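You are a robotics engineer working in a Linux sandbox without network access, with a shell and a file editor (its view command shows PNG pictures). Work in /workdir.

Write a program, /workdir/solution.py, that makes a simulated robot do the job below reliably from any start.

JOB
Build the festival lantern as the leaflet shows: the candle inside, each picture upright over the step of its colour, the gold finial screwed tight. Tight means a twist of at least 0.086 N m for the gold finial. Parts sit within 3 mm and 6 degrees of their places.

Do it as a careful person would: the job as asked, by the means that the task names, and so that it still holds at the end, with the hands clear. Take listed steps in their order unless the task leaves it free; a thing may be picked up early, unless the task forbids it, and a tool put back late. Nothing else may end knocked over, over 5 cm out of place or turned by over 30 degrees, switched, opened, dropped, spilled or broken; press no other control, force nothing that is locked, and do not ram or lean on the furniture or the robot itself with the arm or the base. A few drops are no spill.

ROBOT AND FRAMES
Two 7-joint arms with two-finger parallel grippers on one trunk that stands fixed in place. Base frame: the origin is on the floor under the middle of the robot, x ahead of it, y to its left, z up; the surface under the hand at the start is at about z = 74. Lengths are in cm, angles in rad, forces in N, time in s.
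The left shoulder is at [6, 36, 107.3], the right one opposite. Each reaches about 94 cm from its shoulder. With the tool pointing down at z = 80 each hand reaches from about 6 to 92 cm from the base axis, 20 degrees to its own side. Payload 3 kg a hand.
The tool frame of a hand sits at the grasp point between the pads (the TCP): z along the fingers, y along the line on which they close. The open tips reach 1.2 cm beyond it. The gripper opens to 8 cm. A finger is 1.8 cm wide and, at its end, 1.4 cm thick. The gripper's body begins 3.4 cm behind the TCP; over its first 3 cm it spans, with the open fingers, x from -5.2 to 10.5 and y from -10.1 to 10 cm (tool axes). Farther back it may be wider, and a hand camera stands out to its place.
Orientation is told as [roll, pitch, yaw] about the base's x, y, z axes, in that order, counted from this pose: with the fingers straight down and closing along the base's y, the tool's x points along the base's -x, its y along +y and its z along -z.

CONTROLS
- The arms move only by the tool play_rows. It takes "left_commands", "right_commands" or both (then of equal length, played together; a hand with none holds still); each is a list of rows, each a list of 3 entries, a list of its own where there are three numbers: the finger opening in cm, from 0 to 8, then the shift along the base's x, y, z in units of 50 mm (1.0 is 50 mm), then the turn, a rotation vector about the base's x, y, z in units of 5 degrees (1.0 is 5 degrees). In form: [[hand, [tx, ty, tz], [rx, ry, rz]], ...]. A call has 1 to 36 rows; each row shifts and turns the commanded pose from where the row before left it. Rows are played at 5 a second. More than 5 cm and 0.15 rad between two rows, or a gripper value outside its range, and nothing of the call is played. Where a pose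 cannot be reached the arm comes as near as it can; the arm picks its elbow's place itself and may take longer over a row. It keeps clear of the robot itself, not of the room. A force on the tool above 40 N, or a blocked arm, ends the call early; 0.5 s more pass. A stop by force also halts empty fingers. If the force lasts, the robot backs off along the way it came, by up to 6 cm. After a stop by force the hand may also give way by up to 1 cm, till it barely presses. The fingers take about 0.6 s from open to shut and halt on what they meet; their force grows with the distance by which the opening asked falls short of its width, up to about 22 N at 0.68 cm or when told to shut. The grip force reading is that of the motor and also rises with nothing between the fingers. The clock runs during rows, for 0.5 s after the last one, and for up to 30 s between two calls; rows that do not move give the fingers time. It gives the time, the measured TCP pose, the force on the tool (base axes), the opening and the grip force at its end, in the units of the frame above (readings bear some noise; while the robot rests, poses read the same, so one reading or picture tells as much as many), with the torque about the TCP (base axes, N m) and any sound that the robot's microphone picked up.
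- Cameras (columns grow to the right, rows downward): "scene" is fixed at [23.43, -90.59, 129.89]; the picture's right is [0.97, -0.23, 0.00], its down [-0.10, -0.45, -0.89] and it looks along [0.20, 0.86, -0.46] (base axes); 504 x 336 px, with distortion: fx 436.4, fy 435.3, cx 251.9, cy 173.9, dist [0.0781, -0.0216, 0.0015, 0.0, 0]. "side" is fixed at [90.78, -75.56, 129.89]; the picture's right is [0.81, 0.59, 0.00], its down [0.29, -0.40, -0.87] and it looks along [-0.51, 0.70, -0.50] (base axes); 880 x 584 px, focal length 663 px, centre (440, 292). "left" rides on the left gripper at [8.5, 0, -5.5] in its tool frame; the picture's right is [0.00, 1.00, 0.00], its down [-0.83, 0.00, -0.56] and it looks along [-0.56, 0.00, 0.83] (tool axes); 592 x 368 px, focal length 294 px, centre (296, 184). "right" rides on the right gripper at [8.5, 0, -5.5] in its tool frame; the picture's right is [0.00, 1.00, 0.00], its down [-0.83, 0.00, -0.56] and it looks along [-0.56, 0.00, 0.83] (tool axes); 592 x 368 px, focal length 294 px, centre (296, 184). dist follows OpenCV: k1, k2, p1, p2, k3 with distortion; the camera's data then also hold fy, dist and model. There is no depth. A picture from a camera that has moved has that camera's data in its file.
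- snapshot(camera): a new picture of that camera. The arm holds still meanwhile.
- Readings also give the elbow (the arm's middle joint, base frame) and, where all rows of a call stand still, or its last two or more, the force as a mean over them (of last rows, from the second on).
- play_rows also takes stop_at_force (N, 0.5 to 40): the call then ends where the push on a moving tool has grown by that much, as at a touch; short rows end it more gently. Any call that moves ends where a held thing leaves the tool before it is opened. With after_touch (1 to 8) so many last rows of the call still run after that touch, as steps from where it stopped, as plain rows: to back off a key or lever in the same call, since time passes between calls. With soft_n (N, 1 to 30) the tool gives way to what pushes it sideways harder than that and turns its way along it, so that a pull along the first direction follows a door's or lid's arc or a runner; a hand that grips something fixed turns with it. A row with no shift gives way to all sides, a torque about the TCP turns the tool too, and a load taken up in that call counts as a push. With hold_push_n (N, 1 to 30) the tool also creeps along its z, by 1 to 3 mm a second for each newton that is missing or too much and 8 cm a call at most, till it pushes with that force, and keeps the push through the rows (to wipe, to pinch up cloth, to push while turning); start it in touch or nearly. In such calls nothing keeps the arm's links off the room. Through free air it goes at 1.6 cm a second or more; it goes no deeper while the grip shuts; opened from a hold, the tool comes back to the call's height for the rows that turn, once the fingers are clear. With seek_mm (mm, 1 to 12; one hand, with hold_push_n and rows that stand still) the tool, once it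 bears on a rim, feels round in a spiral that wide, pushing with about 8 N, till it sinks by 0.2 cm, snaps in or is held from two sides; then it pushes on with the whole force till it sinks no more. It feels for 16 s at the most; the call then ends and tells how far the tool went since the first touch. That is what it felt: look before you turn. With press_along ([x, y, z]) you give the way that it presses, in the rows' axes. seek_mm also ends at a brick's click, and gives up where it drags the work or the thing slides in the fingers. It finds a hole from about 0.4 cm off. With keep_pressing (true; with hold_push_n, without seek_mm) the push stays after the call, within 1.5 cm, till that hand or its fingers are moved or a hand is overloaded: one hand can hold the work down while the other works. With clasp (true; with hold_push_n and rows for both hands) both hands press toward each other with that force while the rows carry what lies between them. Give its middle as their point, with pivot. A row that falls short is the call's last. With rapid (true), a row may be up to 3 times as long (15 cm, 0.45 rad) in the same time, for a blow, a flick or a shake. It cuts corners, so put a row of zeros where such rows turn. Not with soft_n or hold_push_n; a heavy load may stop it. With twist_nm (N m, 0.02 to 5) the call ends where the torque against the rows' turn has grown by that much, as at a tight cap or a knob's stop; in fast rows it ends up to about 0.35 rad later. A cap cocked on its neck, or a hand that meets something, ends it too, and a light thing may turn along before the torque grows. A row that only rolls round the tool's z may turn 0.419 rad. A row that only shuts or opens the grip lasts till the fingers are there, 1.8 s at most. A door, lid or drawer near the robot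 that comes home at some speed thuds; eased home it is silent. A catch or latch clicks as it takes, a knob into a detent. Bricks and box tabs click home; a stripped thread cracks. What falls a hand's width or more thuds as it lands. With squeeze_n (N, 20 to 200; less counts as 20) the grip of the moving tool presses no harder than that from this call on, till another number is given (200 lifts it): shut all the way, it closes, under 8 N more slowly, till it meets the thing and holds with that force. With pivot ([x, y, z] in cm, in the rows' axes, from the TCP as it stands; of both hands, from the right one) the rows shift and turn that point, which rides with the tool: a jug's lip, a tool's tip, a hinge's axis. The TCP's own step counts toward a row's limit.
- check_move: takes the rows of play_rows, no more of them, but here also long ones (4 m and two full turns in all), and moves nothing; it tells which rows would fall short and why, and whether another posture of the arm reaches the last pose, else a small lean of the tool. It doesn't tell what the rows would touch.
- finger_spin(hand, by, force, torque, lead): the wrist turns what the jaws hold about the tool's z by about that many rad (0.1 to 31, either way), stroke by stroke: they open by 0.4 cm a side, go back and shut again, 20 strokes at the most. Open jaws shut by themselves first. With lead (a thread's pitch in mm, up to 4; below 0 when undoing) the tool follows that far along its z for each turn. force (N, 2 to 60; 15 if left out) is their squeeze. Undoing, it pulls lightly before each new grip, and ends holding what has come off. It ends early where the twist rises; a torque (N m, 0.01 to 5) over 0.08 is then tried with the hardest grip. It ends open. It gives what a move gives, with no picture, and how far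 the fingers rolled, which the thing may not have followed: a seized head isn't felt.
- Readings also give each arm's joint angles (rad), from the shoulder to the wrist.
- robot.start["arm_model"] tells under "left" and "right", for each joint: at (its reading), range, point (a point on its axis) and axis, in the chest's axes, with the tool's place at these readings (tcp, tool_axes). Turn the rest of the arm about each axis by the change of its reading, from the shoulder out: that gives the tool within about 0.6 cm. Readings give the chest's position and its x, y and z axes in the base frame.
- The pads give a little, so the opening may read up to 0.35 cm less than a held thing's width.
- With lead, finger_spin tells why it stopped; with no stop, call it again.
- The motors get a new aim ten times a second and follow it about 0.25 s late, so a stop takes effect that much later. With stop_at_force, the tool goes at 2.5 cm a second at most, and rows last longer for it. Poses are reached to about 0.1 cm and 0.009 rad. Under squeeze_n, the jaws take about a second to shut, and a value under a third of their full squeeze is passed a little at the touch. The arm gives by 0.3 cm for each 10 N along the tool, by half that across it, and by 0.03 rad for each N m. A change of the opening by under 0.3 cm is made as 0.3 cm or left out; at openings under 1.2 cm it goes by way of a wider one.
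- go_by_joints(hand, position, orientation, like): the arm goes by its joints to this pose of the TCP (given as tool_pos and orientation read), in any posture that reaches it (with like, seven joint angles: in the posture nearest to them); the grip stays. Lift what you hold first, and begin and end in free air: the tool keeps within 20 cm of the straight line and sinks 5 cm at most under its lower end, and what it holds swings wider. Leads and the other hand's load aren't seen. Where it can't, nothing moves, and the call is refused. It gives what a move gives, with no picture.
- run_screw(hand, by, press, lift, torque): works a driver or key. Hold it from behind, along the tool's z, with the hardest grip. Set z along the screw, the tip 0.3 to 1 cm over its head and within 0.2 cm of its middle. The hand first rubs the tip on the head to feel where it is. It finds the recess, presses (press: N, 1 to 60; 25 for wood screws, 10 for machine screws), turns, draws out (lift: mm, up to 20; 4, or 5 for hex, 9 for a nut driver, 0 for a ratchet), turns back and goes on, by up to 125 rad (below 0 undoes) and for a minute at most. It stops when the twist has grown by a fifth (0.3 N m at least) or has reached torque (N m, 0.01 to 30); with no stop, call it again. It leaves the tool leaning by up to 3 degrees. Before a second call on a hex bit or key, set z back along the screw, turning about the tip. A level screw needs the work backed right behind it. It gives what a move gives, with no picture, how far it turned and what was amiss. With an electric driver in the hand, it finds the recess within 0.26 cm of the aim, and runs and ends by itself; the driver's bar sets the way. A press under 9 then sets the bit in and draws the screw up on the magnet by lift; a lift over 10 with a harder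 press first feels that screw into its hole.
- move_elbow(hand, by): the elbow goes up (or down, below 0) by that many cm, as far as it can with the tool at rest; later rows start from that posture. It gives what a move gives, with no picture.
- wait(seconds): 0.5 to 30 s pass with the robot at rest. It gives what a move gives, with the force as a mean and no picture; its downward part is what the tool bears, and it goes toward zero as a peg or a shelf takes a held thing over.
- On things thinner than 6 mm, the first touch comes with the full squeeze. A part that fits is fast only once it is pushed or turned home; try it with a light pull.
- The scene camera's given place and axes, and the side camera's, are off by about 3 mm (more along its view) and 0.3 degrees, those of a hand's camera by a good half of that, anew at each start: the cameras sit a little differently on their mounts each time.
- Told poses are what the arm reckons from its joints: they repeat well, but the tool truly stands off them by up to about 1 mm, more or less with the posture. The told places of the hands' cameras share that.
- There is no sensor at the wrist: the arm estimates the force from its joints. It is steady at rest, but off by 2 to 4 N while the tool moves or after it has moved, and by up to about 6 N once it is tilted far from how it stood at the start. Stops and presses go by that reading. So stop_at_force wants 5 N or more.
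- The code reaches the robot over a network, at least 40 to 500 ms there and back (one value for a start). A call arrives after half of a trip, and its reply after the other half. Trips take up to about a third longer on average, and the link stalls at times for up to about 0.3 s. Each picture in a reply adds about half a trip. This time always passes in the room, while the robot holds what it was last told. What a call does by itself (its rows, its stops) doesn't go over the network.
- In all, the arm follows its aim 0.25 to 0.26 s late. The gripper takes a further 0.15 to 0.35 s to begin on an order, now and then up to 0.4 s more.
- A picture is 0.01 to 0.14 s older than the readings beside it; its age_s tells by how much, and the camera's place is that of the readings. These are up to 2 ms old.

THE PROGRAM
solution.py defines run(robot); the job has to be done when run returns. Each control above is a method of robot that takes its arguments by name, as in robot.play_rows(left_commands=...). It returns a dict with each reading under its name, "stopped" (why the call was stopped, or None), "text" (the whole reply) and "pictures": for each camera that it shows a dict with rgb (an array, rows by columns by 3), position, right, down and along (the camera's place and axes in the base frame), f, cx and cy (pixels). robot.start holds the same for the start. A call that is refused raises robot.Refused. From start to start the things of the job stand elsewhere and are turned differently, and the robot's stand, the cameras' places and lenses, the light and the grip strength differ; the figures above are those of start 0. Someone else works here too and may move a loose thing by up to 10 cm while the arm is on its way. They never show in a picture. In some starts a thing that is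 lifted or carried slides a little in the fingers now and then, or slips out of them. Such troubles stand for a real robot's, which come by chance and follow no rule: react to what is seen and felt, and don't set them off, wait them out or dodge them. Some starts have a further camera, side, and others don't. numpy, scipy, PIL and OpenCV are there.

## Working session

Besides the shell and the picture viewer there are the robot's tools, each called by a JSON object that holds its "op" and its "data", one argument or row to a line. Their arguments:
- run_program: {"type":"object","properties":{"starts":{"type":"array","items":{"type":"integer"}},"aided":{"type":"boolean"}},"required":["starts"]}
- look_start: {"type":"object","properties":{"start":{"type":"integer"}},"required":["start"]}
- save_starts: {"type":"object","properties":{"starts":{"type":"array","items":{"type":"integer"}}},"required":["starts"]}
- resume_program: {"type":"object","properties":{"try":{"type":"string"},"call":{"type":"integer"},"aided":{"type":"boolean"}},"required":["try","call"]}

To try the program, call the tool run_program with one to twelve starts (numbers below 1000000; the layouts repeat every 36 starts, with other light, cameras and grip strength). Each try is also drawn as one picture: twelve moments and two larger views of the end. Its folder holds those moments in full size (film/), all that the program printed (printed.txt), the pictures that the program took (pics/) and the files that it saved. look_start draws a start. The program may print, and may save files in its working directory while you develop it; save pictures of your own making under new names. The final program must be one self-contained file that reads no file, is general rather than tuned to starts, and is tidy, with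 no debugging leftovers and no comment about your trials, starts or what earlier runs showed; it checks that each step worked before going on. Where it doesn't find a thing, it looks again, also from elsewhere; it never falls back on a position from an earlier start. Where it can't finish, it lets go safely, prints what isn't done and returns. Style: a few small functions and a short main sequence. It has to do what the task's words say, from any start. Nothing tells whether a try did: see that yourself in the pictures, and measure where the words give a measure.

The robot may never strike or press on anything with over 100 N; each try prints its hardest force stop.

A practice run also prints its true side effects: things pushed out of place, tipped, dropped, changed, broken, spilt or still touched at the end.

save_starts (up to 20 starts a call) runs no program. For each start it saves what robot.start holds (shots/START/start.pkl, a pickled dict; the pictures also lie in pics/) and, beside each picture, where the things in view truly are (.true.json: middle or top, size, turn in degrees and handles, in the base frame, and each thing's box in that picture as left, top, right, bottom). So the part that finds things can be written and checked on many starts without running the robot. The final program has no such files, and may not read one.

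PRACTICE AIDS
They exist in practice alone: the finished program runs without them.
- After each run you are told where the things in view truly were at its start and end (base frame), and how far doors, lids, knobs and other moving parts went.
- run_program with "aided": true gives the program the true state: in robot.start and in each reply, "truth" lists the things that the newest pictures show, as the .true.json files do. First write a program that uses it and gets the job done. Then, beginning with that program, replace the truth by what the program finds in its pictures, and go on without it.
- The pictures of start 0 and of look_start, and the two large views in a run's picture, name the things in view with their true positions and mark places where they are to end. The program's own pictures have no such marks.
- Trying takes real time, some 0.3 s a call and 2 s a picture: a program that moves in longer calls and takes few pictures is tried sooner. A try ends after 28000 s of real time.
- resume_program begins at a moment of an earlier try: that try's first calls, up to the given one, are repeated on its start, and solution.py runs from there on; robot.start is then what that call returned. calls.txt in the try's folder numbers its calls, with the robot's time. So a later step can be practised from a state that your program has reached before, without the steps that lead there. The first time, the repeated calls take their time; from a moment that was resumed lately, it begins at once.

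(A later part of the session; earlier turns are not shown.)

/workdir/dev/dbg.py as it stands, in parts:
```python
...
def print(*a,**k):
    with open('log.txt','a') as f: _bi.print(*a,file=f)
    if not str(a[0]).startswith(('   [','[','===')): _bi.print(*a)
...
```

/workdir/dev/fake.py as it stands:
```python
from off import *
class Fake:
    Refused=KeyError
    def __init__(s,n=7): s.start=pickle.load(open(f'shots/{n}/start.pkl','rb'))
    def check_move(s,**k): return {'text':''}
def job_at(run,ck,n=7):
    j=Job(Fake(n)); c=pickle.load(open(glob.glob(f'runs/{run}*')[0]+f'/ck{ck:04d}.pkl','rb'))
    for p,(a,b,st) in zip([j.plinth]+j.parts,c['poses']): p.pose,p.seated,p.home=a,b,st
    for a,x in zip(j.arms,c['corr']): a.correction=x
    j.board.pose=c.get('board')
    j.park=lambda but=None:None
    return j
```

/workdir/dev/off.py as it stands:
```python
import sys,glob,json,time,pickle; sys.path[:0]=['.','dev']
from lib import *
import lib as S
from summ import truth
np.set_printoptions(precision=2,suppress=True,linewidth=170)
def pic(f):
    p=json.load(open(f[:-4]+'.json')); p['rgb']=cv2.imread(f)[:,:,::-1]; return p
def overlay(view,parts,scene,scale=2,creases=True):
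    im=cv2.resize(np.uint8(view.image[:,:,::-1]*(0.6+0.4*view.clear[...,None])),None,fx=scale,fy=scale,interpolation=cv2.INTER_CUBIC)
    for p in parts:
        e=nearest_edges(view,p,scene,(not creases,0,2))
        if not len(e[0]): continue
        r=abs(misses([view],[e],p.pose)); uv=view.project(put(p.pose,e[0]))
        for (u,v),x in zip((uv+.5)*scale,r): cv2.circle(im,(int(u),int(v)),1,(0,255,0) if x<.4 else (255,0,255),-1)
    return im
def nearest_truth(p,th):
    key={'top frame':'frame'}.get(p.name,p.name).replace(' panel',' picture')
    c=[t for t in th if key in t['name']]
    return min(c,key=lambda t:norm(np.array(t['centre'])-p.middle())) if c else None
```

```bash
cd /workdir && sed -n 345,700p src/4*.py
```

```text
        options, room = [], self.room(part)

        def effort(arm, tool, rise):
            return room.effort(arm, [tool, backed(tool, 4), backed(tool, 8), up(5) @ tool, up(rise) @ tool], part.width + 2)

        for arm, (k, (grasp, goals, cost)) in product(self.arms, enumerate(ways)):
            cost += 2 * self.tried[part, arm, k]
            takes = [(effort(arm, part.pose @ turn @ grasp, 12), turn) for turn in variants(part)]
            if np.isfinite(min(take for take, _ in takes)):
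                gives = [(effort(arm, goal @ grasp, part.depth + 3), goal) for goal in goals]
                options += [(take + give + cost, arm, k, turn, goal) for (take, turn), (give, goal) in product(takes, gives)]
        for total, arm, k, turn, goal in sorted(options, key=lambda option: option[0])[:20]:
            grasp = ways[k][0]
            take, give = part.pose @ turn @ grasp, goal @ grasp
            if np.isfinite(total):
                self.park(but=arm)
                if arm.can_follow(*self.route(arm, backed(take, 7)), take, up(12) @ take, up(part.depth + 3) @ give, give):
                    self.tried[part, arm, k] += 1
                    part.pose = part.pose @ turn
                    return arm, grasp, goal
        return None

    def enclose(self, arm, part, grasp):
        """Goes down round the part, makes sure that it is still there and centres the fingers on it."""
        self.reach(arm, backed(part.pose @ grasp, 6))
        arm.grip(part.width + 2)
        tool = arm.tool()
        for attempt in range(4):
            arm.move(part.pose @ grasp, start=tool, step=0.4, stop_at_force=10)
            view = arm.look()
            tool = view.tool
            fit(part, [view], self.scene(), FIRM)
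            if outline_match(part, [view], self.scene())[0] < 0.5:
                break
            tidy_pose(part)
            if (abs((inv(tool) @ part.pose @ grasp)[:3, 3]) < (0.2, 0.06 + 0.04 * attempt, 0.2)).all():
                return
        self.let_go(arm, part)
        raise Setback(f'the fingers do not get round the {part.name}')

    def pick(self, arm, part, grasp):
        self.enclose(arm, part, grasp)
        self.lift(arm, part, grasp)

    def lift(self, arm, part, grasp):
        """Shuts the fingers, makes sure that they have the part and nothing else, and raises it a little."""
        arm.grip(0)
        spare = 0.2 if part.thin else 1.2 if part.lies() else 0.4
        if not max(part.width - 0.4, 0.1) < arm.read('finger_gap') < part.width + spare:
            self.let_go(arm, part)
            raise Setback(f'the fingers missed the {part.name}')
        arm.load, arm.source, arm.grasp, arm.hold = part, part.pose, grasp, inv(grasp)
        part.seated, part.home = False, part.pose if part.home is None else part.home
        arm.move(up(2) @ arm.tool(), step=0.7)
        self.measure_hold(arm)

    def let_go(self, arm, part):
        arm.load = None
        arm.grip(part.width + 2)
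        arm.move(backed(arm.tool(), 6), step=1.5)

    def measure_hold(self, arm):
        """Takes a picture and finds in it how the part sits in the fingers."""
        view, part = arm.look(), arm.load
        part.pose = view.tool @ arm.hold
        fit(part, [view], self.scene(), GRIPPED, OUTLINE + CREASES + DETAIL, view.tool @ inv(arm.grasp), arm.grasp)
        arm.hold = inv(view.tool) @ part.pose
        return view

    # ------------------------------------------------------------ putting things

    def line_up(self, arm, turn):
        """Brings the held part right over its seat."""
        part = arm.load
        rise = up(part.depth + HOVER)
        aside = pose((0, -4 if part.thin else 0, 0.4))  # clear of the step of its colour
        self.reach(arm, rise @ self.seat_of(part) @ aside @ turn @ inv(arm.hold))
        view = self.measure_hold(arm)
        for attempt in range(8):
            part.pose = view.tool @ arm.hold
            if attempt < 3:
                self.measure_lantern(view, part)
            goal = rise @ self.seat_of(part) @ turn
            if part.turns == ROUND:
                goal = goal @ spin(lean_and_yaw(inv(goal) @ part.pose)[1])
            shift, angle = (goal - part.pose)[:3, 3], apart(goal, part.pose)[1]
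            if abs(shift[:2]).max() < 0.045 + 0.01 * attempt and angle < 0.012 and abs(shift[2]) < 0.2:
                return view.tool, pose(shift) @ view.tool
            arm.move((goal @ inv(part.pose) if angle > 0.007 else pose(shift)) @ view.tool, start=view.tool, step=0.5)
            view = arm.look()
        raise Setback(f'the {part.name} cannot be lined up')

    def find_grooves(self, arm, start, above):
        """Starts a panel between its posts and sways it, so that a post that rides on its edge drops on."""
        entered = up(-HOVER - 2) @ above
        if arm.move(entered, start=start, step=0.25, stop_at_force=8):
            arm.move(*(entered @ pose((0, y, 0)) for y in (0.3, -0.3, 0)), start=entered, step=0.07, stop_at_force=8)
        return arm.look().tool

    def lower(self, arm, start, end):
        """Goes down to the end pose or till something bears, and gives how much of the way is left."""
        if start[2, 3] - end[2, 3] > 4:
            if not arm.move(up(2) @ end, start=start, step=0.3, stop_at_force=8):
                return arm.tool()[2, 3] - end[2, 3]
            start = arm.look().tool
        arm.move(up(-0.1) @ end, start=start, step=0.15, stop_at_force=8)
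        return arm.tool()[2, 3] - end[2, 3]

    def insert(self, arm, turn):
        part = arm.load
        for _ in range(4):
            start, above = self.line_up(arm, turn)
            if part.thin:
                start = self.find_grooves(arm, start, above)
            if self.lower(arm, start, up(part.slide + part.thread - HOVER - part.depth) @ above) < 0.3:
                return
            arm.move(above, step=0.5)
        raise Setback(f'the {part.name} does not go in')

    def check_seated(self, arm, part):
        view = arm.look()
        part.pose = self.seat_of(part)
        self.measure_lantern(view, part)
        if not self.sits(part, [view]):
            raise Setback(f'the {part.name} does not sit in its place')
        part.seated = True

    def set_down(self, arm, place):
        """Stands the held part at a place, feeling for the slot if that is in a rack, and lets go."""
        part = arm.load
        self.reach(arm, up(2.5) @ place @ inv(arm.hold))
        self.measure_hold(arm)
        for aside in (0, 0.12, -0.12, 0.24, -0.24, 0):
            end = place @ inv(arm.hold) @ pose((0, aside, 0))
            arm.move(up(1.8) @ end, step=0.5)
            if self.lower(arm, arm.look().tool, end) < 0.5 or not part.racked:
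                break
        part.pose = arm.tool() @ arm.hold
        self.let_go(arm, part)

    # ------------------------------------------------------------ parts that have gone astray

    def best_levering(self, panel, place, room, rims=range(4)):
        """Gives the cost, arm, rim and side of the easiest way to lever up a panel that lies at this place."""
        options = [(np.inf, None, None, None)]
        for rim, side in product(rims, (0, np.pi)):
            path = levering(panel, place, room, rim, side)
            for arm in self.arms if path else ():
                cost = max(room.effort(arm, [up(0.5) @ tool, up(4) @ tool], gap) for gap, tool in [*path[::6], path[-1]])
                options.append((cost + 6 * min(rim, 4 - rim), arm, rim, side))
        return min(options, key=lambda option: option[0])

    def lever_up(self, arm, panel, rim, side):
        """Takes up a lying panel, and stands it in a slot on the rim that it was swung about."""
        path = levering(panel, panel.pose, self.room(panel), rim, side)
        (widest, last), hinge, _, length = path[0], *hinge_of(panel, rim)
        ahead = (panel.pose @ hinge)[:3, 1] * (1, 1, 0)
        arm.opening = widest
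        self.reach(arm, pose(0.6 * ahead) @ up(3) @ last)
        arm.move(pose(0.6 * ahead) @ last, start=arm.look().tool, step=0.2, stop_at_force=10)
        last, rows = arm.look().tool, []
        for gap, tool in path[1:]:
            tool, arm.opening = pose(0.15 * (gap - widest) * ahead) @ up(-0.3) @ tool, gap * (gap > 1.2)
            rows, last = rows + arm.rows([last, tool], 0.5) + arm.rows([tool, tool], 1), tool
        arm.play(rows)
        grasp = hinge @ pose((0, length + 1.2 - BITE, panel.width / 2)) @ roll(-QUARTER) @ spin(side) @ DOWN
        self.lift(arm, panel, grasp)
        stance = panel.resting(roll(QUARTER) @ inv(hinge), 0)
        goals = [slot @ turn @ stance for slot in self.free_slots(panel) for turn in variants(panel)]
        room = self.room(panel)
        self.set_down(arm, min(goals, key=lambda goal: room.effort(arm, [goal @ grasp], 2.3), default=arm.source))

    def obstruction(self, panel, track):
        """Rates how far a panel whose face slides along a track runs into things, most of all those that must not yield."""
        cost, half = 0, (panel.shape.high - panel.shape.middle)[::2]
        for thing in (self.board, *self.scene()):
            points = put(thing.pose, thing.shape.wire)
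            points = points[abs(points[:, 2] - BOARD - 0.9) < 0.8]
            if thing is not panel:
                depth = np.array([(half - abs(put(inv(face), points)[:, :2])).min(1) for face in track])
                loose = thing in self.parts and not (thing.seated or thing.racked)
                cost += (3 if loose else 40) * depth[:, depth[0] < 0].max(initial=0)
        return cost

    def tracks_to_brink(self, panel, room):
        """Gives the best ways for a lying panel's face to slide to where it can be levered up, each with a cost."""
        face, tracks = face_of(panel), []
        start = pose(panel.middle()) @ spin(lean_and_yaw(panel.pose @ face)[1])
        for goal, rim in brinks(self.board, panel):
            end = up((start - goal @ face)[2, 3]) @ goal @ face
            distance, angle = apart(start, end)
            if distance < 30 and angle < 2.4 and np.isfinite(cost := self.best_levering(panel, goal, room, [rim])[0]):
                for bend in ((0.5, 0.5, 0), (0.1, 0.9, 0), (0.9, 0.1, 0)):
                    track = between([start, pose((start - end)[:3, 3] * bend) @ end, end], 1.5)
                    tracks.append((cost + distance / 2 + 3 * angle + self.obstruction(panel, track), track))
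        return sorted(tracks, key=lambda entry: entry[0])[:12]

    def drag_to_brink(self, panel):
        """Slides a lying panel under the fingertips toward the board's edge, as far as the hand has room."""
        room, options = self.room(panel), []
        holds = [pose((x, y, 1.6)) @ spin(k * np.pi / 6) @ DOWN for x, y, k in product((-2.7, 0, 2.7), (-3.5, 0, 3.5), range(12))]
        for (cost, track), arm, hold in product(self.tracks_to_brink(panel, room), self.arms, holds):
            tools = [face @ hold for face in track]
            efforts = list(takewhile(lambda effort: effort < 18, (room.effort(arm, [tool], 3) for tool in tools)))
            left = len(tools) - len(efforts) + 3 * (room.floor(tools[-1][:3, 3]) < BOARD)
            if len(efforts) >= min(4, len(tools)):
                cost += max(efforts) + norm(hold[:2, 3]) + 8 * np.sqrt(left) + 5 * self.tried[panel, arm, hold.tobytes()]
                options.append((cost, arm, hold, tools[:len(efforts)]))
        if not options or abs(panel.pose[2, 1]) < 0.8 or panel.corners()[:, 2].max() < BOARD:
            raise Setback(f'the {panel.name} lies so that it cannot be taken')
        _, arm, hold, tools = min(options, key=lambda option: option[0])
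        self.tried[panel, arm, hold.tobytes()] += 1
        arm.opening = 3
        self.reach(arm, up(2.5) @ tools[0])
        arm.drag(*tools)
        panel.pose = tools[-1] @ inv(face_of(panel) @ hold)

    def take_up(self, panel):
        cost, arm, rim, side = self.best_levering(panel, panel.pose, self.room(panel))
        self.tried[panel] += 1
        if np.isfinite(cost) and self.tried[panel] % 3:
            self.lever_up(arm, panel, rim, side)
        else:
            self.drag_to_brink(panel)

    def shift(self, part):
        """Brings a part that no hand can take straight to its seat to where it stands upright and free."""
        if part.thin:
            ways = ways_to_rack(part, self.free_slots(part))
        else:
            ways = (ways_upright if part.lies() else ways_to)(part, self.free_spots(part))
        if plan := self.plan(part, ways):
            arm, grasp, goal = plan
            if self.locate(arm, part, backed(part.pose @ grasp, 7)):
                self.pick(arm, part, grasp)
                self.set_down(arm, goal)
                if not part.thin:
                    part.pose = pose((*part.middle()[:2], BOARD)) @ spin(lean_and_yaw(arm.tool() @ DOWN)[1])
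        elif part.thin:
            self.take_up(part)
        else:
            raise Setback(f'no hand can take the {part.name}')

    # ------------------------------------------------------------ the steps


    def take_back(self, part):
        """Returns a part to where it came from, as what it rests on has to be fitted anew."""
        plan = self.plan(part, ways_to(part, [part.home]))
        if not plan:
            raise Setback(f'no hand can take the {part.name} out again')
        arm, grasp, goal = plan
        self.locate(arm, part, backed(part.pose @ grasp, 7))
        self.pick(arm, part, grasp)
        arm.move(up(part.depth) @ arm.tool(), step=0.7)
        self.set_down(arm, goal)

    def approach(self, part):
        """Plans how to fit a part and brings the hand over it; gives the arm, the grasp and the turn in the seat."""
        for _ in range(8):
            if part.thin and (part.home is not None or tilt_of(part.pose) > 0.15):
                self.inspect(part)
            seat = up(part.slide + 0.5) @ self.seat_of(part)
            plan = not part.lies() and self.plan(part, ways_to(part, [seat]))
            if not plan:
                self.shift(part)
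                continue
            arm, grasp, goal = plan
            if part.covers:
                self.travel(arm, up(part.depth + HOVER) @ goal @ grasp)
                self.measure_lantern(arm.look(), part)
            if self.locate(arm, part, backed(part.pose @ grasp, 7)):
                return arm, grasp, inv(seat) @ goal
        raise Setback(f'the {part.name} cannot be brought to stand free')

    def install(self, part):
        if part.pose is None:
            raise Setback(f'the {part.name} is not to be seen')
        arm, grasp, turn = self.approach(part)
        self.pick(arm, part, grasp)
        self.insert(arm, turn)
        self.let_go(arm, part)
        self.check_seated(arm, part)

    def tighten(self, finial):
        """Screws the finial down till the twist rises, and makes sure that it has come home."""
        arm, grasp = min(product(self.arms, (turn @ grasp_of(finial, 0) for turn in variants(finial))),
                         key=lambda option: option[0].strain(finial.pose @ option[1]))
        if not self.sits(finial, self.look_from_two_sides(arm, backed(finial.pose @ grasp, 5))):
            raise Setback('the finial is not on its stud')
        tidy_pose(finial)
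        self.enclose(arm, finial, up(-0.1) @ grasp)
        stopped = None
        for _ in range(5):
            stopped = stopped or arm.screw(TWIST)
        self.let_go(arm, finial)
        if 'twist' not in (stopped or ''):
            raise Setback('the finial does not get tight')
        views = self.look_from_two_sides(arm, arm.tool())
        if not self.sits(finial, views) or (finial.pose - self.seat_of(finial))[2, 3] > 0.35:
            raise Setback('the finial has not come home')
        self.tight = True

    def free_hands(self):
        for arm in self.arms:
            if arm.load:
                self.set_down(arm, arm.source)

    def carry_on(self):
        """Takes stock, and does in the leaflet's order what is still to do."""
        self.free_hands()
        self.survey()
        for part in reversed(self.parts):
            if part.seated and not all(other.seated for other in part.rests_on):
                self.take_back(part)
        for part in self.parts:
            if not part.seated:
                self.install(part)
        self.tighten(self.parts[-1])

    def attempt(self, step):
        """Runs a step and tells whether it went through."""
        try:
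            step()
        except (Setback, self.robot.Refused) as setback:
            print(f'Setback: {setback}.')
            return False
        return True

    def get_ready(self):
        for arm in self.arms:
            arm.calibrate()
            arm.move(at_height(arm.tool(), 110))

    def build(self):
        for _ in range(TRIES):
            if self.attempt(self.carry_on):
                return
```

```bash
cd /workdir && cat dev/dbg.py dev/t_run.py dev/hd.py dev/t_dr.py dev/t_b.py dev/simu.py mk.sh res.sh lib.sh dev/ed.py
```

```text
# ---- development only
import pickle as _pk, time as _tm, functools as _ft
np.set_printoptions(precision=3,suppress=True,linewidth=200)
_N=[0]; _pic=[0]
import builtins as _bi
def print(*a,**k):
    with open('log.txt','a') as f: _bi.print(*a,file=f)
    if not str(a[0]).startswith(('   [','[','===')): _bi.print(*a)
class _Rob:
    def __init__(s,r): s._r=r; s.start=r.start; s.Refused=r.Refused
    def __getattr__(s,n):
        f=getattr(s._r,n)
        def g(**k):
            r=f(**k); _N[0]+=1
            if n=='check_move' and 'short' in r['text']: print(f'   [{_N[0]}] check:',r['text'][:150])
            if r.get('stopped'): print(f'   [{_N[0]}] STOP',r['stopped'][:90],[(r.get(h+'_wrist_force'),r.get(h+'_tool_pos')) for h in('left','right') if h+'_commands' in k],r.get('sound'))
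            if n=='go_by_joints': print(f'   [{_N[0]}] swing',k['hand'],r[k['hand']+'_elbow'],'moved',round(norm(np.array(k['position'])-r[k['hand']+'_tool_pos']),2))
            if n=='finger_spin' or 'twist_nm' in k or 'seek_mm' in k: print(f'[{_N[0]}]',n,r.get('stopped'),r.get('fingers rolled'),r.get('strokes'),[r.get(k['hand']+x) for x in('_tool_pos','_wrist_force')] if 'hand' in k else '')
            return r
        return g
def _tw(T): return np.r_[T[:3,3],turn_of(T)]
_fit=fit; _insearch=[0]; _shots={}
def fit(part,views,scene,spread,*a,**k):
    p0=part.pose; _fit(part,views,scene,spread,*a,**k)
    if _insearch[0]: return
    m,n=outline_match(part,views,scene); e=misses(views,[nearest_edges(v,part,scene,DETAIL[-1]) for v in views],part.pose)
    print(f'   [{_N[0]}] fit {part.name}{" (held)" if np.array_equal(spread,GRIPPED) else ""} d={_tw(inv(p0)@part.pose)} out={m:.2f}/{n} det={(abs(e)<.5).mean() if len(e) else 0:.2f}/{len(e)}'+_true(part))
    _keep(part,views,scene,p0)
def _keep(part,views,scene,p0):
    if part.name in('lantern','board'): return
    _shots.setdefault(_N[0],[]).append(dict(name=part.name,i=([_job.plinth]+_job.parts).index(part),before=p0,after=part.pose,poses=[p.pose for p in [_job.plinth]+_job.parts],views=[v.n for v in views],corr=[inv(v.told)@v.camera for v in views]))
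_search=search
def search(part,views,scene,near=None):
    _insearch[0]=1; p0=part.pose; s=_search(part,views,scene,near); _insearch[0]=0
    print(f'   [{_N[0]}] search {part.name} {s:.2f} at {part.middle()} tilt {np.degrees(tilt_of(part.pose)):.1f} yaw {np.degrees(lean_and_yaw(part.pose)[1]):.1f}'+_true(part)); _keep(part,views,scene,p0); return s
_truth=[None]
def _true(part):
    th=_truth[0]
    if not th: return ''
    if isinstance(th,dict): th=th.get('things',[])
    key={'top frame':'frame'}.get(part.name,part.name).replace(' panel',' picture')
    c=[t for t in th if key in t['name'] and 'centre' in t]
    if not c: return ''
    t=min(c,key=lambda t:norm(np.array(t['centre'])-part.middle()))
    return f" | err {(part.middle()-t['centre']).round(2)} yaw {np.degrees(wrap(lean_and_yaw(part.pose)[1]-np.radians(t['yaw']),QUARTER)):.1f} tilt {np.degrees(tilt_of(part.pose)):.1f}/{t['tilt']}"
_look=Arm.look; _views={}
def _look2(s):
    r=s.robot.snapshot(camera=s.side); p=r['pictures'][s.side]; v=View(p,float(s.read('finger_gap')),s.correction); v.n=_N[0]; p=dict(p,truth=r.get('truth')); _truth[0]=r.get('truth')
    _pk.dump((p,float(s.read('finger_gap'))),open(f'v{v.n:04d}.pkl','wb')); return v
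Arm.look=_look2
def _log(cls,name,show):
    f=getattr(cls,name,None)
    if f is None: return
    def g(s,*a,**k):
        try: r=f(s,*a,**k)
        except Setback as e: print(f'[{_N[0]}] {name} SETBACK {e}'); raise
        t=show(s,r,*a)
        if t: print(f'[{_N[0]}] {name}',t)
        return r
    setattr(cls,name,g)
def _desc(a,T): c=a.coordinates(T); return f'{c[:3].round(1)} lean {np.degrees(norm(c[3:6])):.0f} yaw {np.degrees(c[6]):.0f} strain {a.strain(T):.1f}'
_log(Job,'plan',lambda s,r,p,g,*a:f'{p.name}: none' if not r else f'{p.name}: {r[0].side} take {_desc(r[0],p.pose@r[1])} give {_desc(r[0],r[2]@r[1])}')
def _elb(a):
    c=np.cross(a.wrist(a.tool())-a.shoulder,(0,0,1)); return (a.read('elbow')-a.shoulder)@c/norm(c)
_cross=Job.cross
def _cross2(s,a,g):
    _cross(s,a,g); d=apart(a.tool(),g)
    if d[0]>0.4 or d[1]>0.03 or abs(_elb(a))>6: print(f'   [{_N[0]}] cross {a.side} short {d[0]:.2f} {d[1]:.2f} elbow {_elb(a):.1f} {a.read("elbow")} at {_desc(a,a.tool())}')
Job.cross=_cross2
def _posts():
    th=_truth[0] or []
    if isinstance(th,dict): th=th.get('things',[])
    return [t['tilt'] for t in th if 'post' in t['name']]
_log(Job,'find_grooves',lambda s,r,*a:f'posts {_posts()}')
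_log(Arm,'calibrate',lambda a,r:f'{_tw(a.correction)}')
_log(Job,'pick',lambda s,r,a,*x:f"gap {a.read('finger_gap')} force {a.read('grip_force')}")
_log(Job,'line_up',lambda s,r,a,t:f"off {_tw(inv(s.seat_of(a.load)@t)@a.load.pose)} f {a.read('wrist_force')}")
_log(Job,'lower',lambda s,r,a,*x:f"left {r:.2f} f {a.read('wrist_force')} posts {_posts()}")
_log(Job,'check_seated',lambda s,r,a,p:f"{p.name} {_tw(inv(s.plinth.pose@p.seat)@p.pose)}")
_log(Job,'set_down',lambda s,r,a,p:'done')
_log(Job,'shift',lambda s,r,p:_ckpt('shifted '+p.name))
_log(Job,'inspect',lambda s,r,p:f"{p.name} at {p.middle()} tilt {np.degrees(tilt_of(p.pose)):.0f} slope {np.degrees(np.arccos(abs(p.pose[2,1]))):.0f} board {_tw(s.board.pose)}"+_true(p))
_log(Job,'lever_up',lambda s,r,a,p,rim,side:f'{a.side} rim {rim}')
_log(Job,'lift',lambda s,r,a,p,g:f"gap {a.read('finger_gap')}" if p.lies() else '')
_log(Job,'drag_to_brink',lambda s,r,p:f'to {put(inv(s.board.pose),p.middle())}')
_log(Job,'tighten',lambda s,r,p:f'tight {_tw(inv(s.seat_of(p))@p.pose)}')
_log(Job,'survey',lambda s,r:_ckpt('survey'))
_log(Job,'install',lambda s,r,p:_ckpt(p.name))
def _ckpt(tag):
    _pk.dump(dict(n=_N[0],poses=[(p.pose,p.seated,p.home) for p in [_job.plinth]+_job.parts],board=_job.board.pose,corr=[a.correction for a in _job.arms],op=[a.opening for a in _job.arms]),open(f'ck{_N[0]:04d}.pkl','wb')); print(f'=== checkpoint {_N[0]} {tag}')
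    _pk.dump(_shots,open('shots.pkl','wb'))
def _load(job,f):
    c=_pk.load(open(f,'rb')); _N[0]=c['n']; job.board.pose=c.get('board')
    for p,(a,b,st) in zip([job.plinth]+job.parts,c['poses']): p.pose,p.seated,p.home=a,b,st
    for a,x,o in zip(job.arms,c['corr'],c['op']): a.correction,a.opening=x,o
_init=Job.__init__
def _init2(s,robot):
    global _job; _job=s; _init(s,robot)
Job.__init__=_init2
_catch=Exception
def _guard(f):
    import traceback
    try: f()
    except _catch as e: print('CRASH',repr(e)[:200],[(t.name,t.lineno) for t in traceback.extract_tb(e.__traceback__)][-4:])
    finally: _pk.dump(_shots,open('shots.pkl','wb'))
def run(robot):
    job=Job(_Rob(robot))
    _guard(lambda:(job.get_ready(),job.build(),job.attempt(job.park),print('tight',job.tight,'cpu',round(_tm.process_time()))))
def _resume(robot):
    import base64
    open('ck.pkl','wb').write(base64.b64decode(_CK))
    r=_Rob(robot); r.start=dict(robot.start); r.start.update({k:v for k,v in robot.wait(seconds=0.5).items() if k!='pictures'})
    if 'arm_model' not in r.start: r.start['arm_model']={h:{'point':[None,[6,36*s,0]]} for h,s in(('left',1),('right',-1))}
    job=Job(r); _load(job,'ck.pkl'); _N[0]+=1; return job
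# drops each panel once on its way, and lets the job recover; ends before the frame
def _dropper(job,most=4,seed=0):
    class Done(Exception): pass
    install,insert=job.install,job.insert; dropped=set(p for p in job.parts if p.home is not None and not p.seated); fails=Counter()
    def inst(part):
        if part.covers or (part.thin and part not in dropped and len(dropped)>=most): raise Done
        if fails[part]>=3: return
        try: install(part); print(f'=== installed {part.name}') if part.thin else 0
        except Setback: fails[part]+=1; print(f'=== gave up {part.name}') if fails[part]==3 else 0; raise
    def ins(arm,turn):
        part=arm.load
        if part.thin and part not in dropped:
            dropped.add(part); fails[part]-=1; rnd=np.random.default_rng(seed+len(dropped)+int(abs(job.plinth.pose[0,3])*100))
            rows=arm.rows([arm.tool(),*job.route(arm,up(part.depth+HOVER)@job.seat_of(part)@pose((0,-4,.4))@turn@inv(arm.hold))],3)
            k=min(int(rnd.integers(2,9)),len(rows)-2); arm.load=None
            arm.play(rows[:k-1]+[[1.5,*r[1:]] for r in rows[k-1:k+2]]); arm.grip(0); part.pose=arm.tool()@arm.hold; print(f'=== drop {part.name} call {_N[0]} row {k}',arm.read('tool_pos')); _ckpt('dropped')
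            raise Setback('dropped')
        insert(arm,turn)
    job.install,job.insert=inst,ins
    def go():
        with suppress(Done):
            for _ in range(16):
                if job.attempt(job.carry_on): break
        job.attempt(job.park)
    _guard(go)
# drops each panel once on its way, and lets the job recover; ends before the frame
def _dropper(job,most=4,seed=0):
    class Done(Exception): pass
    install,insert=job.install,job.insert; dropped=set(p for p in job.parts if p.home is not None and not p.seated); fails=Counter()
    def inst(part):
        if part.covers or (part.thin and part not in dropped and len(dropped)>=most): raise Done
        if fails[part]>=3: return
        try: install(part); print(f'=== installed {part.name}') if part.thin else 0
        except Setback: fails[part]+=1; print(f'=== gave up {part.name}') if fails[part]==3 else 0; raise
    def ins(arm,turn):
        part=arm.load
        if part.thin and part not in dropped:
            dropped.add(part); fails[part]-=1; rnd=np.random.default_rng(seed+len(dropped)+int(abs(job.plinth.pose[0,3])*100))
            rows=arm.rows([arm.tool(),*job.route(arm,up(part.depth+HOVER)@job.seat_of(part)@pose((0,-4,.4))@turn@inv(arm.hold))],3)
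            k=min(int(rnd.integers(2,9)),len(rows)-2); arm.load=None
            arm.play(rows[:k-1]+[[1.5,*r[1:]] for r in rows[k-1:k+2]]); arm.grip(0); part.pose=arm.tool()@arm.hold; print(f'=== drop {part.name} call {_N[0]} row {k}',arm.read('tool_pos')); _ckpt('dropped')
            raise Setback('dropped')
        insert(arm,turn)
    job.install,job.insert=inst,ins
    def go():
        with suppress(Done):
            for _ in range(16):
                if job.attempt(job.carry_on): break
        job.attempt(job.park)
    _guard(go)
def run(robot):
    job=Job(_Rob(robot)); job.get_ready(); _dropper(job)
# kinematic stand-in for the robot: catches code errors and shows plans. simu.py START [part_index x y yaw tilt]...
import sys,glob,json,pickle,os,time
import numpy as np
src=''.join(open(f).read() for f in sorted(glob.glob('src/[1-4]*.py')))+open('dev/dbg.py').read()+open(os.environ.get('T','dev/t_run.py')).read()
exec(compile(src,'all','exec'))
RGB=dict(red=(200,40,35),orange=(235,130,30),gold=(215,170,50),yellow=(235,220,50),blue=(40,90,190),purple=(130,60,190),cream=(235,235,195),brown=(45,40,38),green=(80,130,106),grey=(150,150,155),finger=(30,30,30))
class Sim:
    class Refused(Exception): pass
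    def __init__(s,n):
        s.start=pickle.load(open(f'shots/{n}/start.pkl','rb')); s.r={k:v for k,v in s.start.items() if k not in('pictures','arm_model')}
        th={}
        for f in glob.glob(f'shots/{n}/pics/*.true.json'):
            d=json.load(open(f))
            for t in d['things'] if isinstance(d,dict) else d:
                if 'centre' in t: th[t['name'],tuple(t['centre'])]=t
        th=list(th.values()); s.board,s.plinth,s.parts=make_kit(); s.all=[s.plinth]+s.parts
        for p in s.all:
            key={'top frame':'frame'}.get(p.name,p.name).replace(' panel',' picture'); t=[t for t in th if key in t['name']][0]; th.remove(t)
            p.pose=pose(t['centre'])@spin(np.radians(t['yaw']))@roll(np.radians(t['tilt']))@pose(-p.shape.middle)
        y=s.parts[8].pose@inv(SLOTS[0]); b=dict(centre=list(y[:3,3]),yaw=np.degrees(lean_and_yaw(y)[1])-90)
        s.board.pose=pose(b['centre'][:2]+[BOARD])@spin(np.radians(b['yaw']+90)); s.fixed=[s.board]
        s.T={h:Arm(s,h).tool() for h in('left','right')}; s.gap=dict(left=8,right=8); s.held=dict(left=None,right=None); s.drop=None
    def reply(s,**k):
        for h,T in s.T.items():
            s.r[h+'_tool_pos']=T[:3,3].tolist(); s.r[h+'_orientation']=Rotation.from_matrix((T@DOWN)[:3,:3]).as_euler('xyz').tolist(); s.r[h+'_finger_gap']=s.gap[h]
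            a=_job.arms[h=='right']; s.r[h+'_elbow']=((a.shoulder+a.wrist(T))/2+(0,0,25)).tolist()
        return dict(s.r,**{'stopped':None,'text':'',**k})
    def check_move(s,**k): return s.reply()
    def wait(s,**k): return s.reply()
    def go_by_joints(s,**k): return s.reply()
    def finger_spin(s,**k): s.parts[-1].pose=s.plinth.pose@s.parts[-1].seat; return s.reply(stopped='the twist rose')
    def play_rows(s,left_commands=None,right_commands=None,**k):
        for h,rows in(('left',left_commands),('right',right_commands)):
            for g,t,r in rows or []:
                assert norm(t)<=1 and norm(r)<=1.72,(t,r)
                T=s.T[h]; s.T[h]=T=pose(T[:3,3]+5*np.array(t),np.radians(5*np.array(r)))@pose((0,0,0),turn_of(T))
                if s.held[h]:
                    p,H=s.held[h]; p.pose=T@H
                    if g>s.gap[h]+.1: s.held[h]=None; s.gap[h]=g; s.rest(p)
                    elif s.drop and s.drop[0] is p and T[2,3]>92: p.pose=s.drop[1]; s.drop=None; s.held[h]=None; s.gap[h]=0
                else:
                    s.gap[h]=g
                    for p in s.parts if g==0 else []:
                        q=put(inv(p.pose)@T,np.mgrid[-.8:.9:.4,-3:3:.05,-.8:1.1:.3].reshape(3,-1).T); ins=np.any([(q@pl[:,:3].T+pl[:,3]).max(1)<0 for pl in p.shape.planes],axis=0)
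                        y=put(inv(T)@p.pose,q[ins])[:,1]
                        if len(y) and y.min()<.3 and y.max()>-.3 and np.ptp(y)<5.5: s.gap[h]=max(np.ptp(y),.3); s.held[h]=p,inv(T)@p.pose; break
        return s.reply()
    def rest(s,p):
        lean,yaw=lean_and_yaw(p.pose)
        if p.name=='post' and norm(lean)>2.5: p.pose=p.pose@p.ends[1]; lean,yaw=lean_and_yaw(p.pose)
        for q in s.parts:
            seat=s.plinth.pose@q.seat
            if q.name==p.name and apart(seat,p.pose)[0]<1.2: p.pose=min((up(p.thread)@seat@t for t in variants(p)),key=lambda f:apart(f,p.pose)[1]); return
        stance=spin(yaw) if norm(lean)<.7 else pose(turn=turn_of(p.pose))
        if p.middle()[2]<84: p.pose=pose(p.middle()*(1,1,0))@p.resting(stance,BOARD)
    def snapshot(s,camera):
        C=s.T[camera]@MOUNT; v,u=np.mgrid[:368,:592]; rays=np.stack([(u-295.5)/294,(v-183.5)/294,np.ones(u.shape)],-1).astype('f')
        depth=np.full(u.shape,1e9); im=np.full((368,592,3),170.)
        hand=Part('',Shape(finger_solids(s.gap[camera])),pose=s.T[camera])
        for p in s.all+s.fixed+[hand]:
            F=inv(C)@p.pose
            for (col,c),pl in zip(p.shape.solids,p.shape.planes):
                q=put(F,c); px=q[:,:2]/np.maximum(q[:,2:],.1)*294+(295.5,183.5); (a,b),(e,f)=np.int32(px.min(0).clip(0,600)),np.int32(px.max(0).clip(0,600))+2
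                R=rays[b:f,a:e]
                if not R.size or q[:,2].max()<0: continue
                n=pl[:,:3]@F[:3,:3].T; rate=R@n.T+1e-9; t=-(pl[:,3]-n@F[:3,3])/rate
                en=np.where(rate<0,t,-1e9); k=en.argmax(2); en=en.max(2); hit=(en<np.where(rate>0,t,1e9).min(2))&(en>0)&(en<depth[b:f,a:e])
                depth[b:f,a:e][hit]=en[hit]; im[b:f,a:e][hit]=(np.array(RGB[col])*(.72+.28*(n@C[:3,:3].T@(.35,.5,.8)))[:,None])[k[hit]]
        th=[dict(name={'top frame':'frame'}.get(p.name,p.name).replace(' panel',' picture'),centre=p.middle(),yaw=np.degrees(lean_and_yaw(p.pose)[1]),tilt=round(np.degrees(tilt_of(p.pose)))) for p in s.all]
        return s.reply(truth=th,pictures={camera:dict(rgb=np.uint8(cv2.GaussianBlur(im,(0,0),.6)),position=C[:3,3],right=C[:3,0],down=C[:3,1],along=C[:3,2],f=294,cx=296,cy=184)})
if __name__=='__main__':
    sim=Sim(int(sys.argv[1])); Arm.calibrate=lambda a:None; TRIES=3; _catch=KeyboardInterrupt
    if len(sys.argv)>2:
        i,x,y,yaw,tilt=map(float,sys.argv[2:7]); p=sim.parts[int(i)]; sim.drop=p,pose((x,y,0))@p.resting(spin(yaw)@roll(tilt),BOARD)
    d=f'runs/sim{os.environ.get("S","")}'; os.system(f'rm -rf {d}; mkdir -p {d}'); os.chdir(d)
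    run(sim)
    print('off seat:',[(p.name,round(e,2)) for p in sim.parts if (e:=min(norm(put(sim.plinth.pose@q.seat,q.shape.middle)-p.middle()) for q in sim.parts if q.name==p.name))>.1])
cat src/[1-4]*.py dev/dbg.py ${1:-dev/t_run.py} > solution.py
sh lib.sh
# res.sh run ckpt [tail]: builds a dev program that resumes from a checkpoint
sh lib.sh
cat src/[1-4]*.py dev/dbg.py > solution.py
python - "$1" "$2" >> solution.py <<'PY'
import sys,glob,base64
f=glob.glob(f'runs/{sys.argv[1]}*')[0]+f'/ck{int(sys.argv[2]):04d}.pkl'
am=glob.glob('shots/0/start.pkl')[0]
print(f"_CK={base64.b64encode(open(f,'rb').read())!r}")
PY
cat ${3:-dev/t_res.py} >> solution.py
cat src/[1-4]*.py > dev/lib.py
def sub(f,a,b):
    f={'g':'src/1_geometry.py','v':'src/2_vision.py','a':'src/3_arm.py','j':'src/4_job.py','d':'dev/dbg.py'}.get(f,f)
    s=open(f).read(); assert s.count(a)==1,(s.count(a),a); open(f,'w').write(s.replace(a,b))
def func(f,name,new):
    import re
    f={'g':'src/1_geometry.py','v':'src/2_vision.py','a':'src/3_arm.py','j':'src/4_job.py','d':'dev/dbg.py'}.get(f,f)
    L=open(f).read().split('\n'); i=[k for k,l in enumerate(L) if re.match(rf'\s*def {name}\(',l)]; assert len(i)==1,(name,i); i=i[0]
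    ind=len(L[i])-len(L[i].lstrip()); j=i+1
    while j<len(L) and (not L[j].strip() or len(L[j])-len(L[j].lstrip())>ind): j+=1
    while not L[j-1].strip(): j-=1
    L[i:j]=new.strip('\n').split('\n') if new.strip() else []
    open(f,'w').write('\n'.join(L))
```

```bash
cd /workdir && cat dev/resurvey.py dev/plans.py; ls runs | tail -30; ls shots | wc -l; ls runs/042_start0 | head -30
```

```text
# resurvey.py run ckpt_before ckpt_survey: repeats a survey offline
from fake import *
import re
def replay(run,before,n):
    d=glob.glob(f'runs/{run}*')[0]
    j=job_at(run,before or n)
    if not before:
        for p in [j.plinth]+j.parts: p.pose=None
    ns=sorted(k for k in (int(f[-8:-4]) for f in glob.glob(d+'/v*.pkl')) if k<=n)[-4:]
    pics=[pickle.load(open(f'{d}/v{k:04d}.pkl','rb')) for k in ns]
    it=iter(pics); j.travel=lambda a,g:None
    for a in j.arms: a.look=lambda a=a:View(*next(it),a.correction)
    th={}
    for p,g in pics:
        t=p.get('truth') or []; t=t['things'] if isinstance(t,dict) else t
        for x in t: th[x['name'],tuple(x.get('centre',()))]=x
    return j,list(th.values())
if __name__=='__main__':
    j,th=replay(sys.argv[1],int(sys.argv[2]),int(sys.argv[3])); s0=S.search
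    def s1(part,*a,**k):
        t=time.time(); r=s0(part,*a,**k); x=nearest_truth(part,th)
        print(f'{part.name:13s} {r:.2f} {time.time()-t:.1f}s tilt {np.degrees(tilt_of(part.pose)):.1f}',(part.middle()-x['centre'],x['tilt']) if x else ''); return r
    S.search=s1
    try: j.survey()
    except Setback as e: print(e)
    print([p.name for p in j.parts if p.seated])
# plans every step for every saved layout from the true poses
import sys,glob,json,pickle
sys.path.insert(0,'dev'); import lib; from lib import *
class Fake:
    Refused=KeyError
    def __init__(s,n): s.start=pickle.load(open(f'shots/{n}/start.pkl','rb'))
    def check_move(s,**k): return {'text':''}
def job_of(n):
    j=Job(Fake(n)); th={}; j.park=lambda but=None:None; j.route=lambda a,g:(g,g)
    for f in glob.glob(f'shots/{n}/pics/*.true.json'):
        d=json.load(open(f))
        for t in d['things'] if isinstance(d,dict) else d:
            if 'centre' in t: th[t['name'],tuple(t['centre'])]=t
    th=list(th.values())
    for p in [j.plinth]+j.parts:
        key={'top frame':'frame'}.get(p.name,p.name).replace(' panel',' picture'); t=[t for t in th if key in t['name']]
        if not t: print(n,'no',p.name); continue
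        t=t[0]; th.remove(t); p.t=t
        p.pose=pose(t['centre'])@spin(np.radians(t['yaw']))@pose(-p.shape.middle)
    j.board.pose=j.parts[8].pose@inv(SLOTS[0])
    for p in [j.plinth]+j.parts:
        if p.pose is not None and p.t['tilt']>2:  # leans away from the board's nearest edge
            q=put(inv(j.board.pose),p.t['centre']); k=np.argmax(abs(q[:2])-(17,37)); o=np.zeros(3); o[k]=np.sign(q[k])
            p.pose=pose(p.t['centre'],np.cross((0,0,1),o)*np.radians(p.t['tilt']))@spin(np.radians(p.t['yaw']))@pose(-p.shape.middle)
    j.pair_posts(); return j
if __name__=='__main__':
  for n in map(int,sys.argv[1:]):
    j=job_of(n); out=[]
    for p in j.parts:
        if p.pose is not None:
            tidy_pose(p); seat=up(p.slide+.5)@j.seat_of(p); at=p.middle().round(0)[:2]
            try:
                a,g,goal=j.plan(p,ways_upright(p,j.free_spots(p)) if p.lies() else ways_to(p,[seat]))
                s=max(a.strain(p.pose@g),a.strain(up(12)@p.pose@g),a.strain(goal@g),a.strain(up(p.depth+3)@goal@g)); h=min(j.room(p).headroom(a,T@g,hand_boxes(p.width+2)) for T in (p.pose,goal))
                if s>10 or h<.35: out.append(f'{p.name}@{at}t{p.t["tilt"]} {a.side} s{s:.0f} h{h:.1f}')
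            except TypeError: out.append(f'!!{p.name}@{at}t{p.t["tilt"]}')
        p.pose=j.plinth.pose@p.seat; p.seated=True
    print(n,j.board.pose[:2,3].round(0),out,flush=True)
029_start7
030_start0
030_start2
030_start3
030_start5
031_start5
033_start0
033_start1
033_start3
033_start30
033_start33
033_start5
033_start6
033_start8
034_start33
035_start33
036_start33
037_start33
038_start33
039_start33
040_start33
041_start33
042_start0
042_start1
042_start33
042_start6
042_start7
042_start9
sima
simb
36
calls.txt
ck0014.pkl
ck0043.pkl
ck0068.pkl
ck0091.pkl
ck0112.pkl
ck0146.pkl
ck0160.pkl
ck0175.pkl
ck0188.pkl
ck0202.pkl
ck0235.pkl
ck0249.pkl
film
film.png
log.txt
pics
printed.txt
shots.pkl
solution.py
v0001.pkl
v0003.pkl
v0007.pkl
v0009.pkl
v0012.pkl
v0014.pkl
v0018.pkl
v0022.pkl
v0027.pkl
v0029.pkl
```

```bash
cd /workdir && sh lib.sh && cat dev/fake.py && (OMP_NUM_THREADS=1 timeout 500 python dev/plans.py $(seq 0 17) > /tmp/p1.txt 2>&1 & OMP_NUM_THREADS=1 timeout 500 python dev/plans.py $(seq 18 35) > /tmp/p2.txt 2>&1; wait; cat /tmp/p1.txt /tmp/p2.txt | cut -c1-260)
```

```text
from off import *
class Fake:
    Refused=KeyError
    def __init__(s,n=7): s.start=pickle.load(open(f'shots/{n}/start.pkl','rb'))
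    def check_move(s,**k): return {'text':''}
def job_at(run,ck,n=7):
    j=Job(Fake(n)); c=pickle.load(open(glob.glob(f'runs/{run}*')[0]+f'/ck{ck:04d}.pkl','rb'))
    for p,(a,b,st) in zip([j.plinth]+j.parts,c['poses']): p.pose,p.seated,p.home=a,b,st
    for a,x in zip(j.arms,c['corr']): a.correction=x
    j.board.pose=c.get('board')
    j.park=lambda but=None:None
    return j
0 [42. -6.] []
1 [42. -2.] []
2 [62. -0.] []
3 [42. -6.] []
4 [48. -6.] []
5 [63. -2.] []
6 [42.  4.] ['finial@[22.  0.]t111 right s1 h0.2']
7 [46.  3.] []
8 [62. -3.] []
9 [51.  0.] []
10 [48.  2.] []
11 [48. 10.] ['candle@[32. -2.]t0 left s1 h0.3']
12 [48. -6.] []
13 [48.  4.] ['candle@[31. 25.]t0 right s12 h1.3', 'finial@[ 29. -21.]t0 right s2 h0.2']
14 [48. -6.] []
15 [42. -6.] []
16 [53. -2.] []
17 [42. -1.] []
18 [51. -0.] []
19 [52. -3.] ['yellow panel@[ 42. -19.]t0 right s1 h0.2']
20 [42. -1.] []
21 [62. -1.] []
22 [46.  4.] []
23 [52. -5.] []
24 [52. -1.] []
25 [62. -3.] []
26 [46. -5.] []
27 [48. -1.] []
28 [42. -8.] []
29 [41. -4.] ['candle@[26. 21.]t0 right s8 h0.3']
30 [62. -1.] ['candle@[ 44. -22.]t0 right s1 h0.2']
31 [42.  0.] ['candle@[26. 31.]t0 right s17 h1.2']
32 [47.  2.] ['candle@[31. 24.]t0 right s11 h1.0']
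33 [43. -7.] []
34 no candle
34 [48. -4.] []
35 [48. -1.] ['candle@[43. 10.]t0 left s0 h0.3']
```

```bash
cd /workdir && for r in 033_start0 033_start1 033_start3 033_start30 033_start33 033_start5 033_start6 033_start8 042_start9 042_start7; do echo $r $(grep -m1 'checkpoint.*survey' runs/$r/log.txt); done
```

```text
033_start0 === checkpoint 14 survey
033_start1 === checkpoint 14 survey
033_start3 === checkpoint 14 survey
033_start30 === checkpoint 14 survey
033_start33 === checkpoint 14 survey
033_start5 === checkpoint 14 survey
033_start6 === checkpoint 14 survey
033_start8 === checkpoint 14 survey
042_start9 === checkpoint 14 survey
042_start7 === checkpoint 14 survey
```

```bash
cd /workdir && f(){ for r in "$@"; do echo "== $r"; OMP_NUM_THREADS=1 python dev/resurvey.py $r 0 14 2>&1 | cut -c1-110; done; }; (f 033_start0 033_start1 033_start3 033_start30 042_start9 > /tmp/r1.txt & f 033_start33 033_start5 033_start6 033_start8 042_start7 > /tmp/r2.txt; wait); python - <<'E'
import re
for f in ('/tmp/r1.txt','/tmp/r2.txt'):
    for l in open(f):
        m=re.match(r'(.{13}) ([\d.]+) ([\d.]+)s tilt ([\d.]+) \(array\(\[(.*)\]\), ([\d.]+)',l)
        if not m: print(l.rstrip()); continue
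        e=max(abs(float(x)) for x in m[5].split(','))
        if e>.25 or float(m[2])<1.3 or abs(float(m[4])-float(m[6]))>3 or float(m[3])>4: print(l.rstrip())
E
```

```text
== 033_start0
small roof    1.32 0.4s tilt 0.2 (array([0.  , 0.04, 0.33]), 9)
post          1.29 0.4s tilt 0.2 (array([0.02, 0.09, 0.01]), 0)
yellow panel  1.25 5.6s tilt 0.2 (array([-0.05, -0.01, -0.02]), 0)
[]
== 033_start1
candle        1.22 1.6s tilt 21.6 (array([1.13, 0.43, 2.59]), 22)
yellow panel  1.23 5.9s tilt 0.1 (array([0.15, 0.12, 0.02]), 0)
[]
== 033_start3
lantern       1.85 1.1s tilt 0.1 (array([-0.02,  0.1 ,  0.28]), 0)
top frame     1.86 0.7s tilt 0.1 (array([-0.08, -0.  ,  0.3 ]), 0)
candle        1.70 1.8s tilt 0.2 (array([0.08, 0.08, 0.3 ]), 0)
finial        1.45 1.7s tilt 0.2 (array([0.08, 0.33, 0.62]), 27)
yellow panel  1.17 6.1s tilt 0.3 (array([-0.11,  0.14,  0.01]), 0)
[]
== 033_start30
blue panel    1.23 5.6s tilt 0.1 (array([-0.07, -0.05,  0.11]), 0)
[]
== 042_start9
blue panel    1.21 5.5s tilt 0.0 (array([0.04, 0.02, 0.01]), 0)
[]
== 033_start33
lantern       1.85 1.1s tilt 0.1 (array([-0.02,  0.1 ,  0.28]), 0)
top frame     1.86 0.7s tilt 0.1 (array([-0.08, -0.  ,  0.3 ]), 0)
candle        1.70 1.6s tilt 0.2 (array([0.08, 0.08, 0.3 ]), 0)
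finial        1.45 1.6s tilt 0.2 (array([0.08, 0.33, 0.62]), 27)
yellow panel  1.17 5.5s tilt 0.3 (array([-0.11,  0.14,  0.01]), 0)
[]
== 033_start5
small roof    1.26 1.8s tilt 9.4 (array([-0.09,  0.22,  0.  ]), 9)
blue panel    1.26 0.5s tilt 0.1 (array([0.08, 0.02, 0.04]), 0)
[]
== 033_start6
finial        1.45 1.8s tilt 29.1 (array([1.61, 0.14, 1.58]), 111)
orange panel  1.23 6.4s tilt 0.1 (array([ 0.12, -0.01, -0.01]), 0)
blue panel    0.97 5.8s tilt 0.1 (array([ 0.08,  0.09, -0.06]), 0)
[]
== 033_start8
lantern       1.60 0.9s tilt 0.2 (array([-0.29,  0.07,  0.3 ]), 0)
top frame     1.40 0.6s tilt 0.1 (array([-0.36, -0.01,  0.18]), 0)
small roof    1.23 2.0s tilt 0.2 (array([ 0.18, -0.11,  0.04]), 0)
candle        1.64 2.1s tilt 0.2 (array([-0.12,  0.03,  0.26]), 0)
finial        1.75 2.0s tilt 7.0 (array([-0.22, -0.1 ,  0.24]), 0)
yellow panel  1.29 0.5s tilt 0.5 (array([ 0.04,  0.14, -0.1 ]), 0)
[]
== 042_start7
orange panel  1.29 0.6s tilt 0.1 (array([-0.1 ,  0.1 ,  0.05]), 0)
blue panel    0.78 5.2s tilt 87.9 (array([34.91, 39.34, -2.19]), 0)
[]
```

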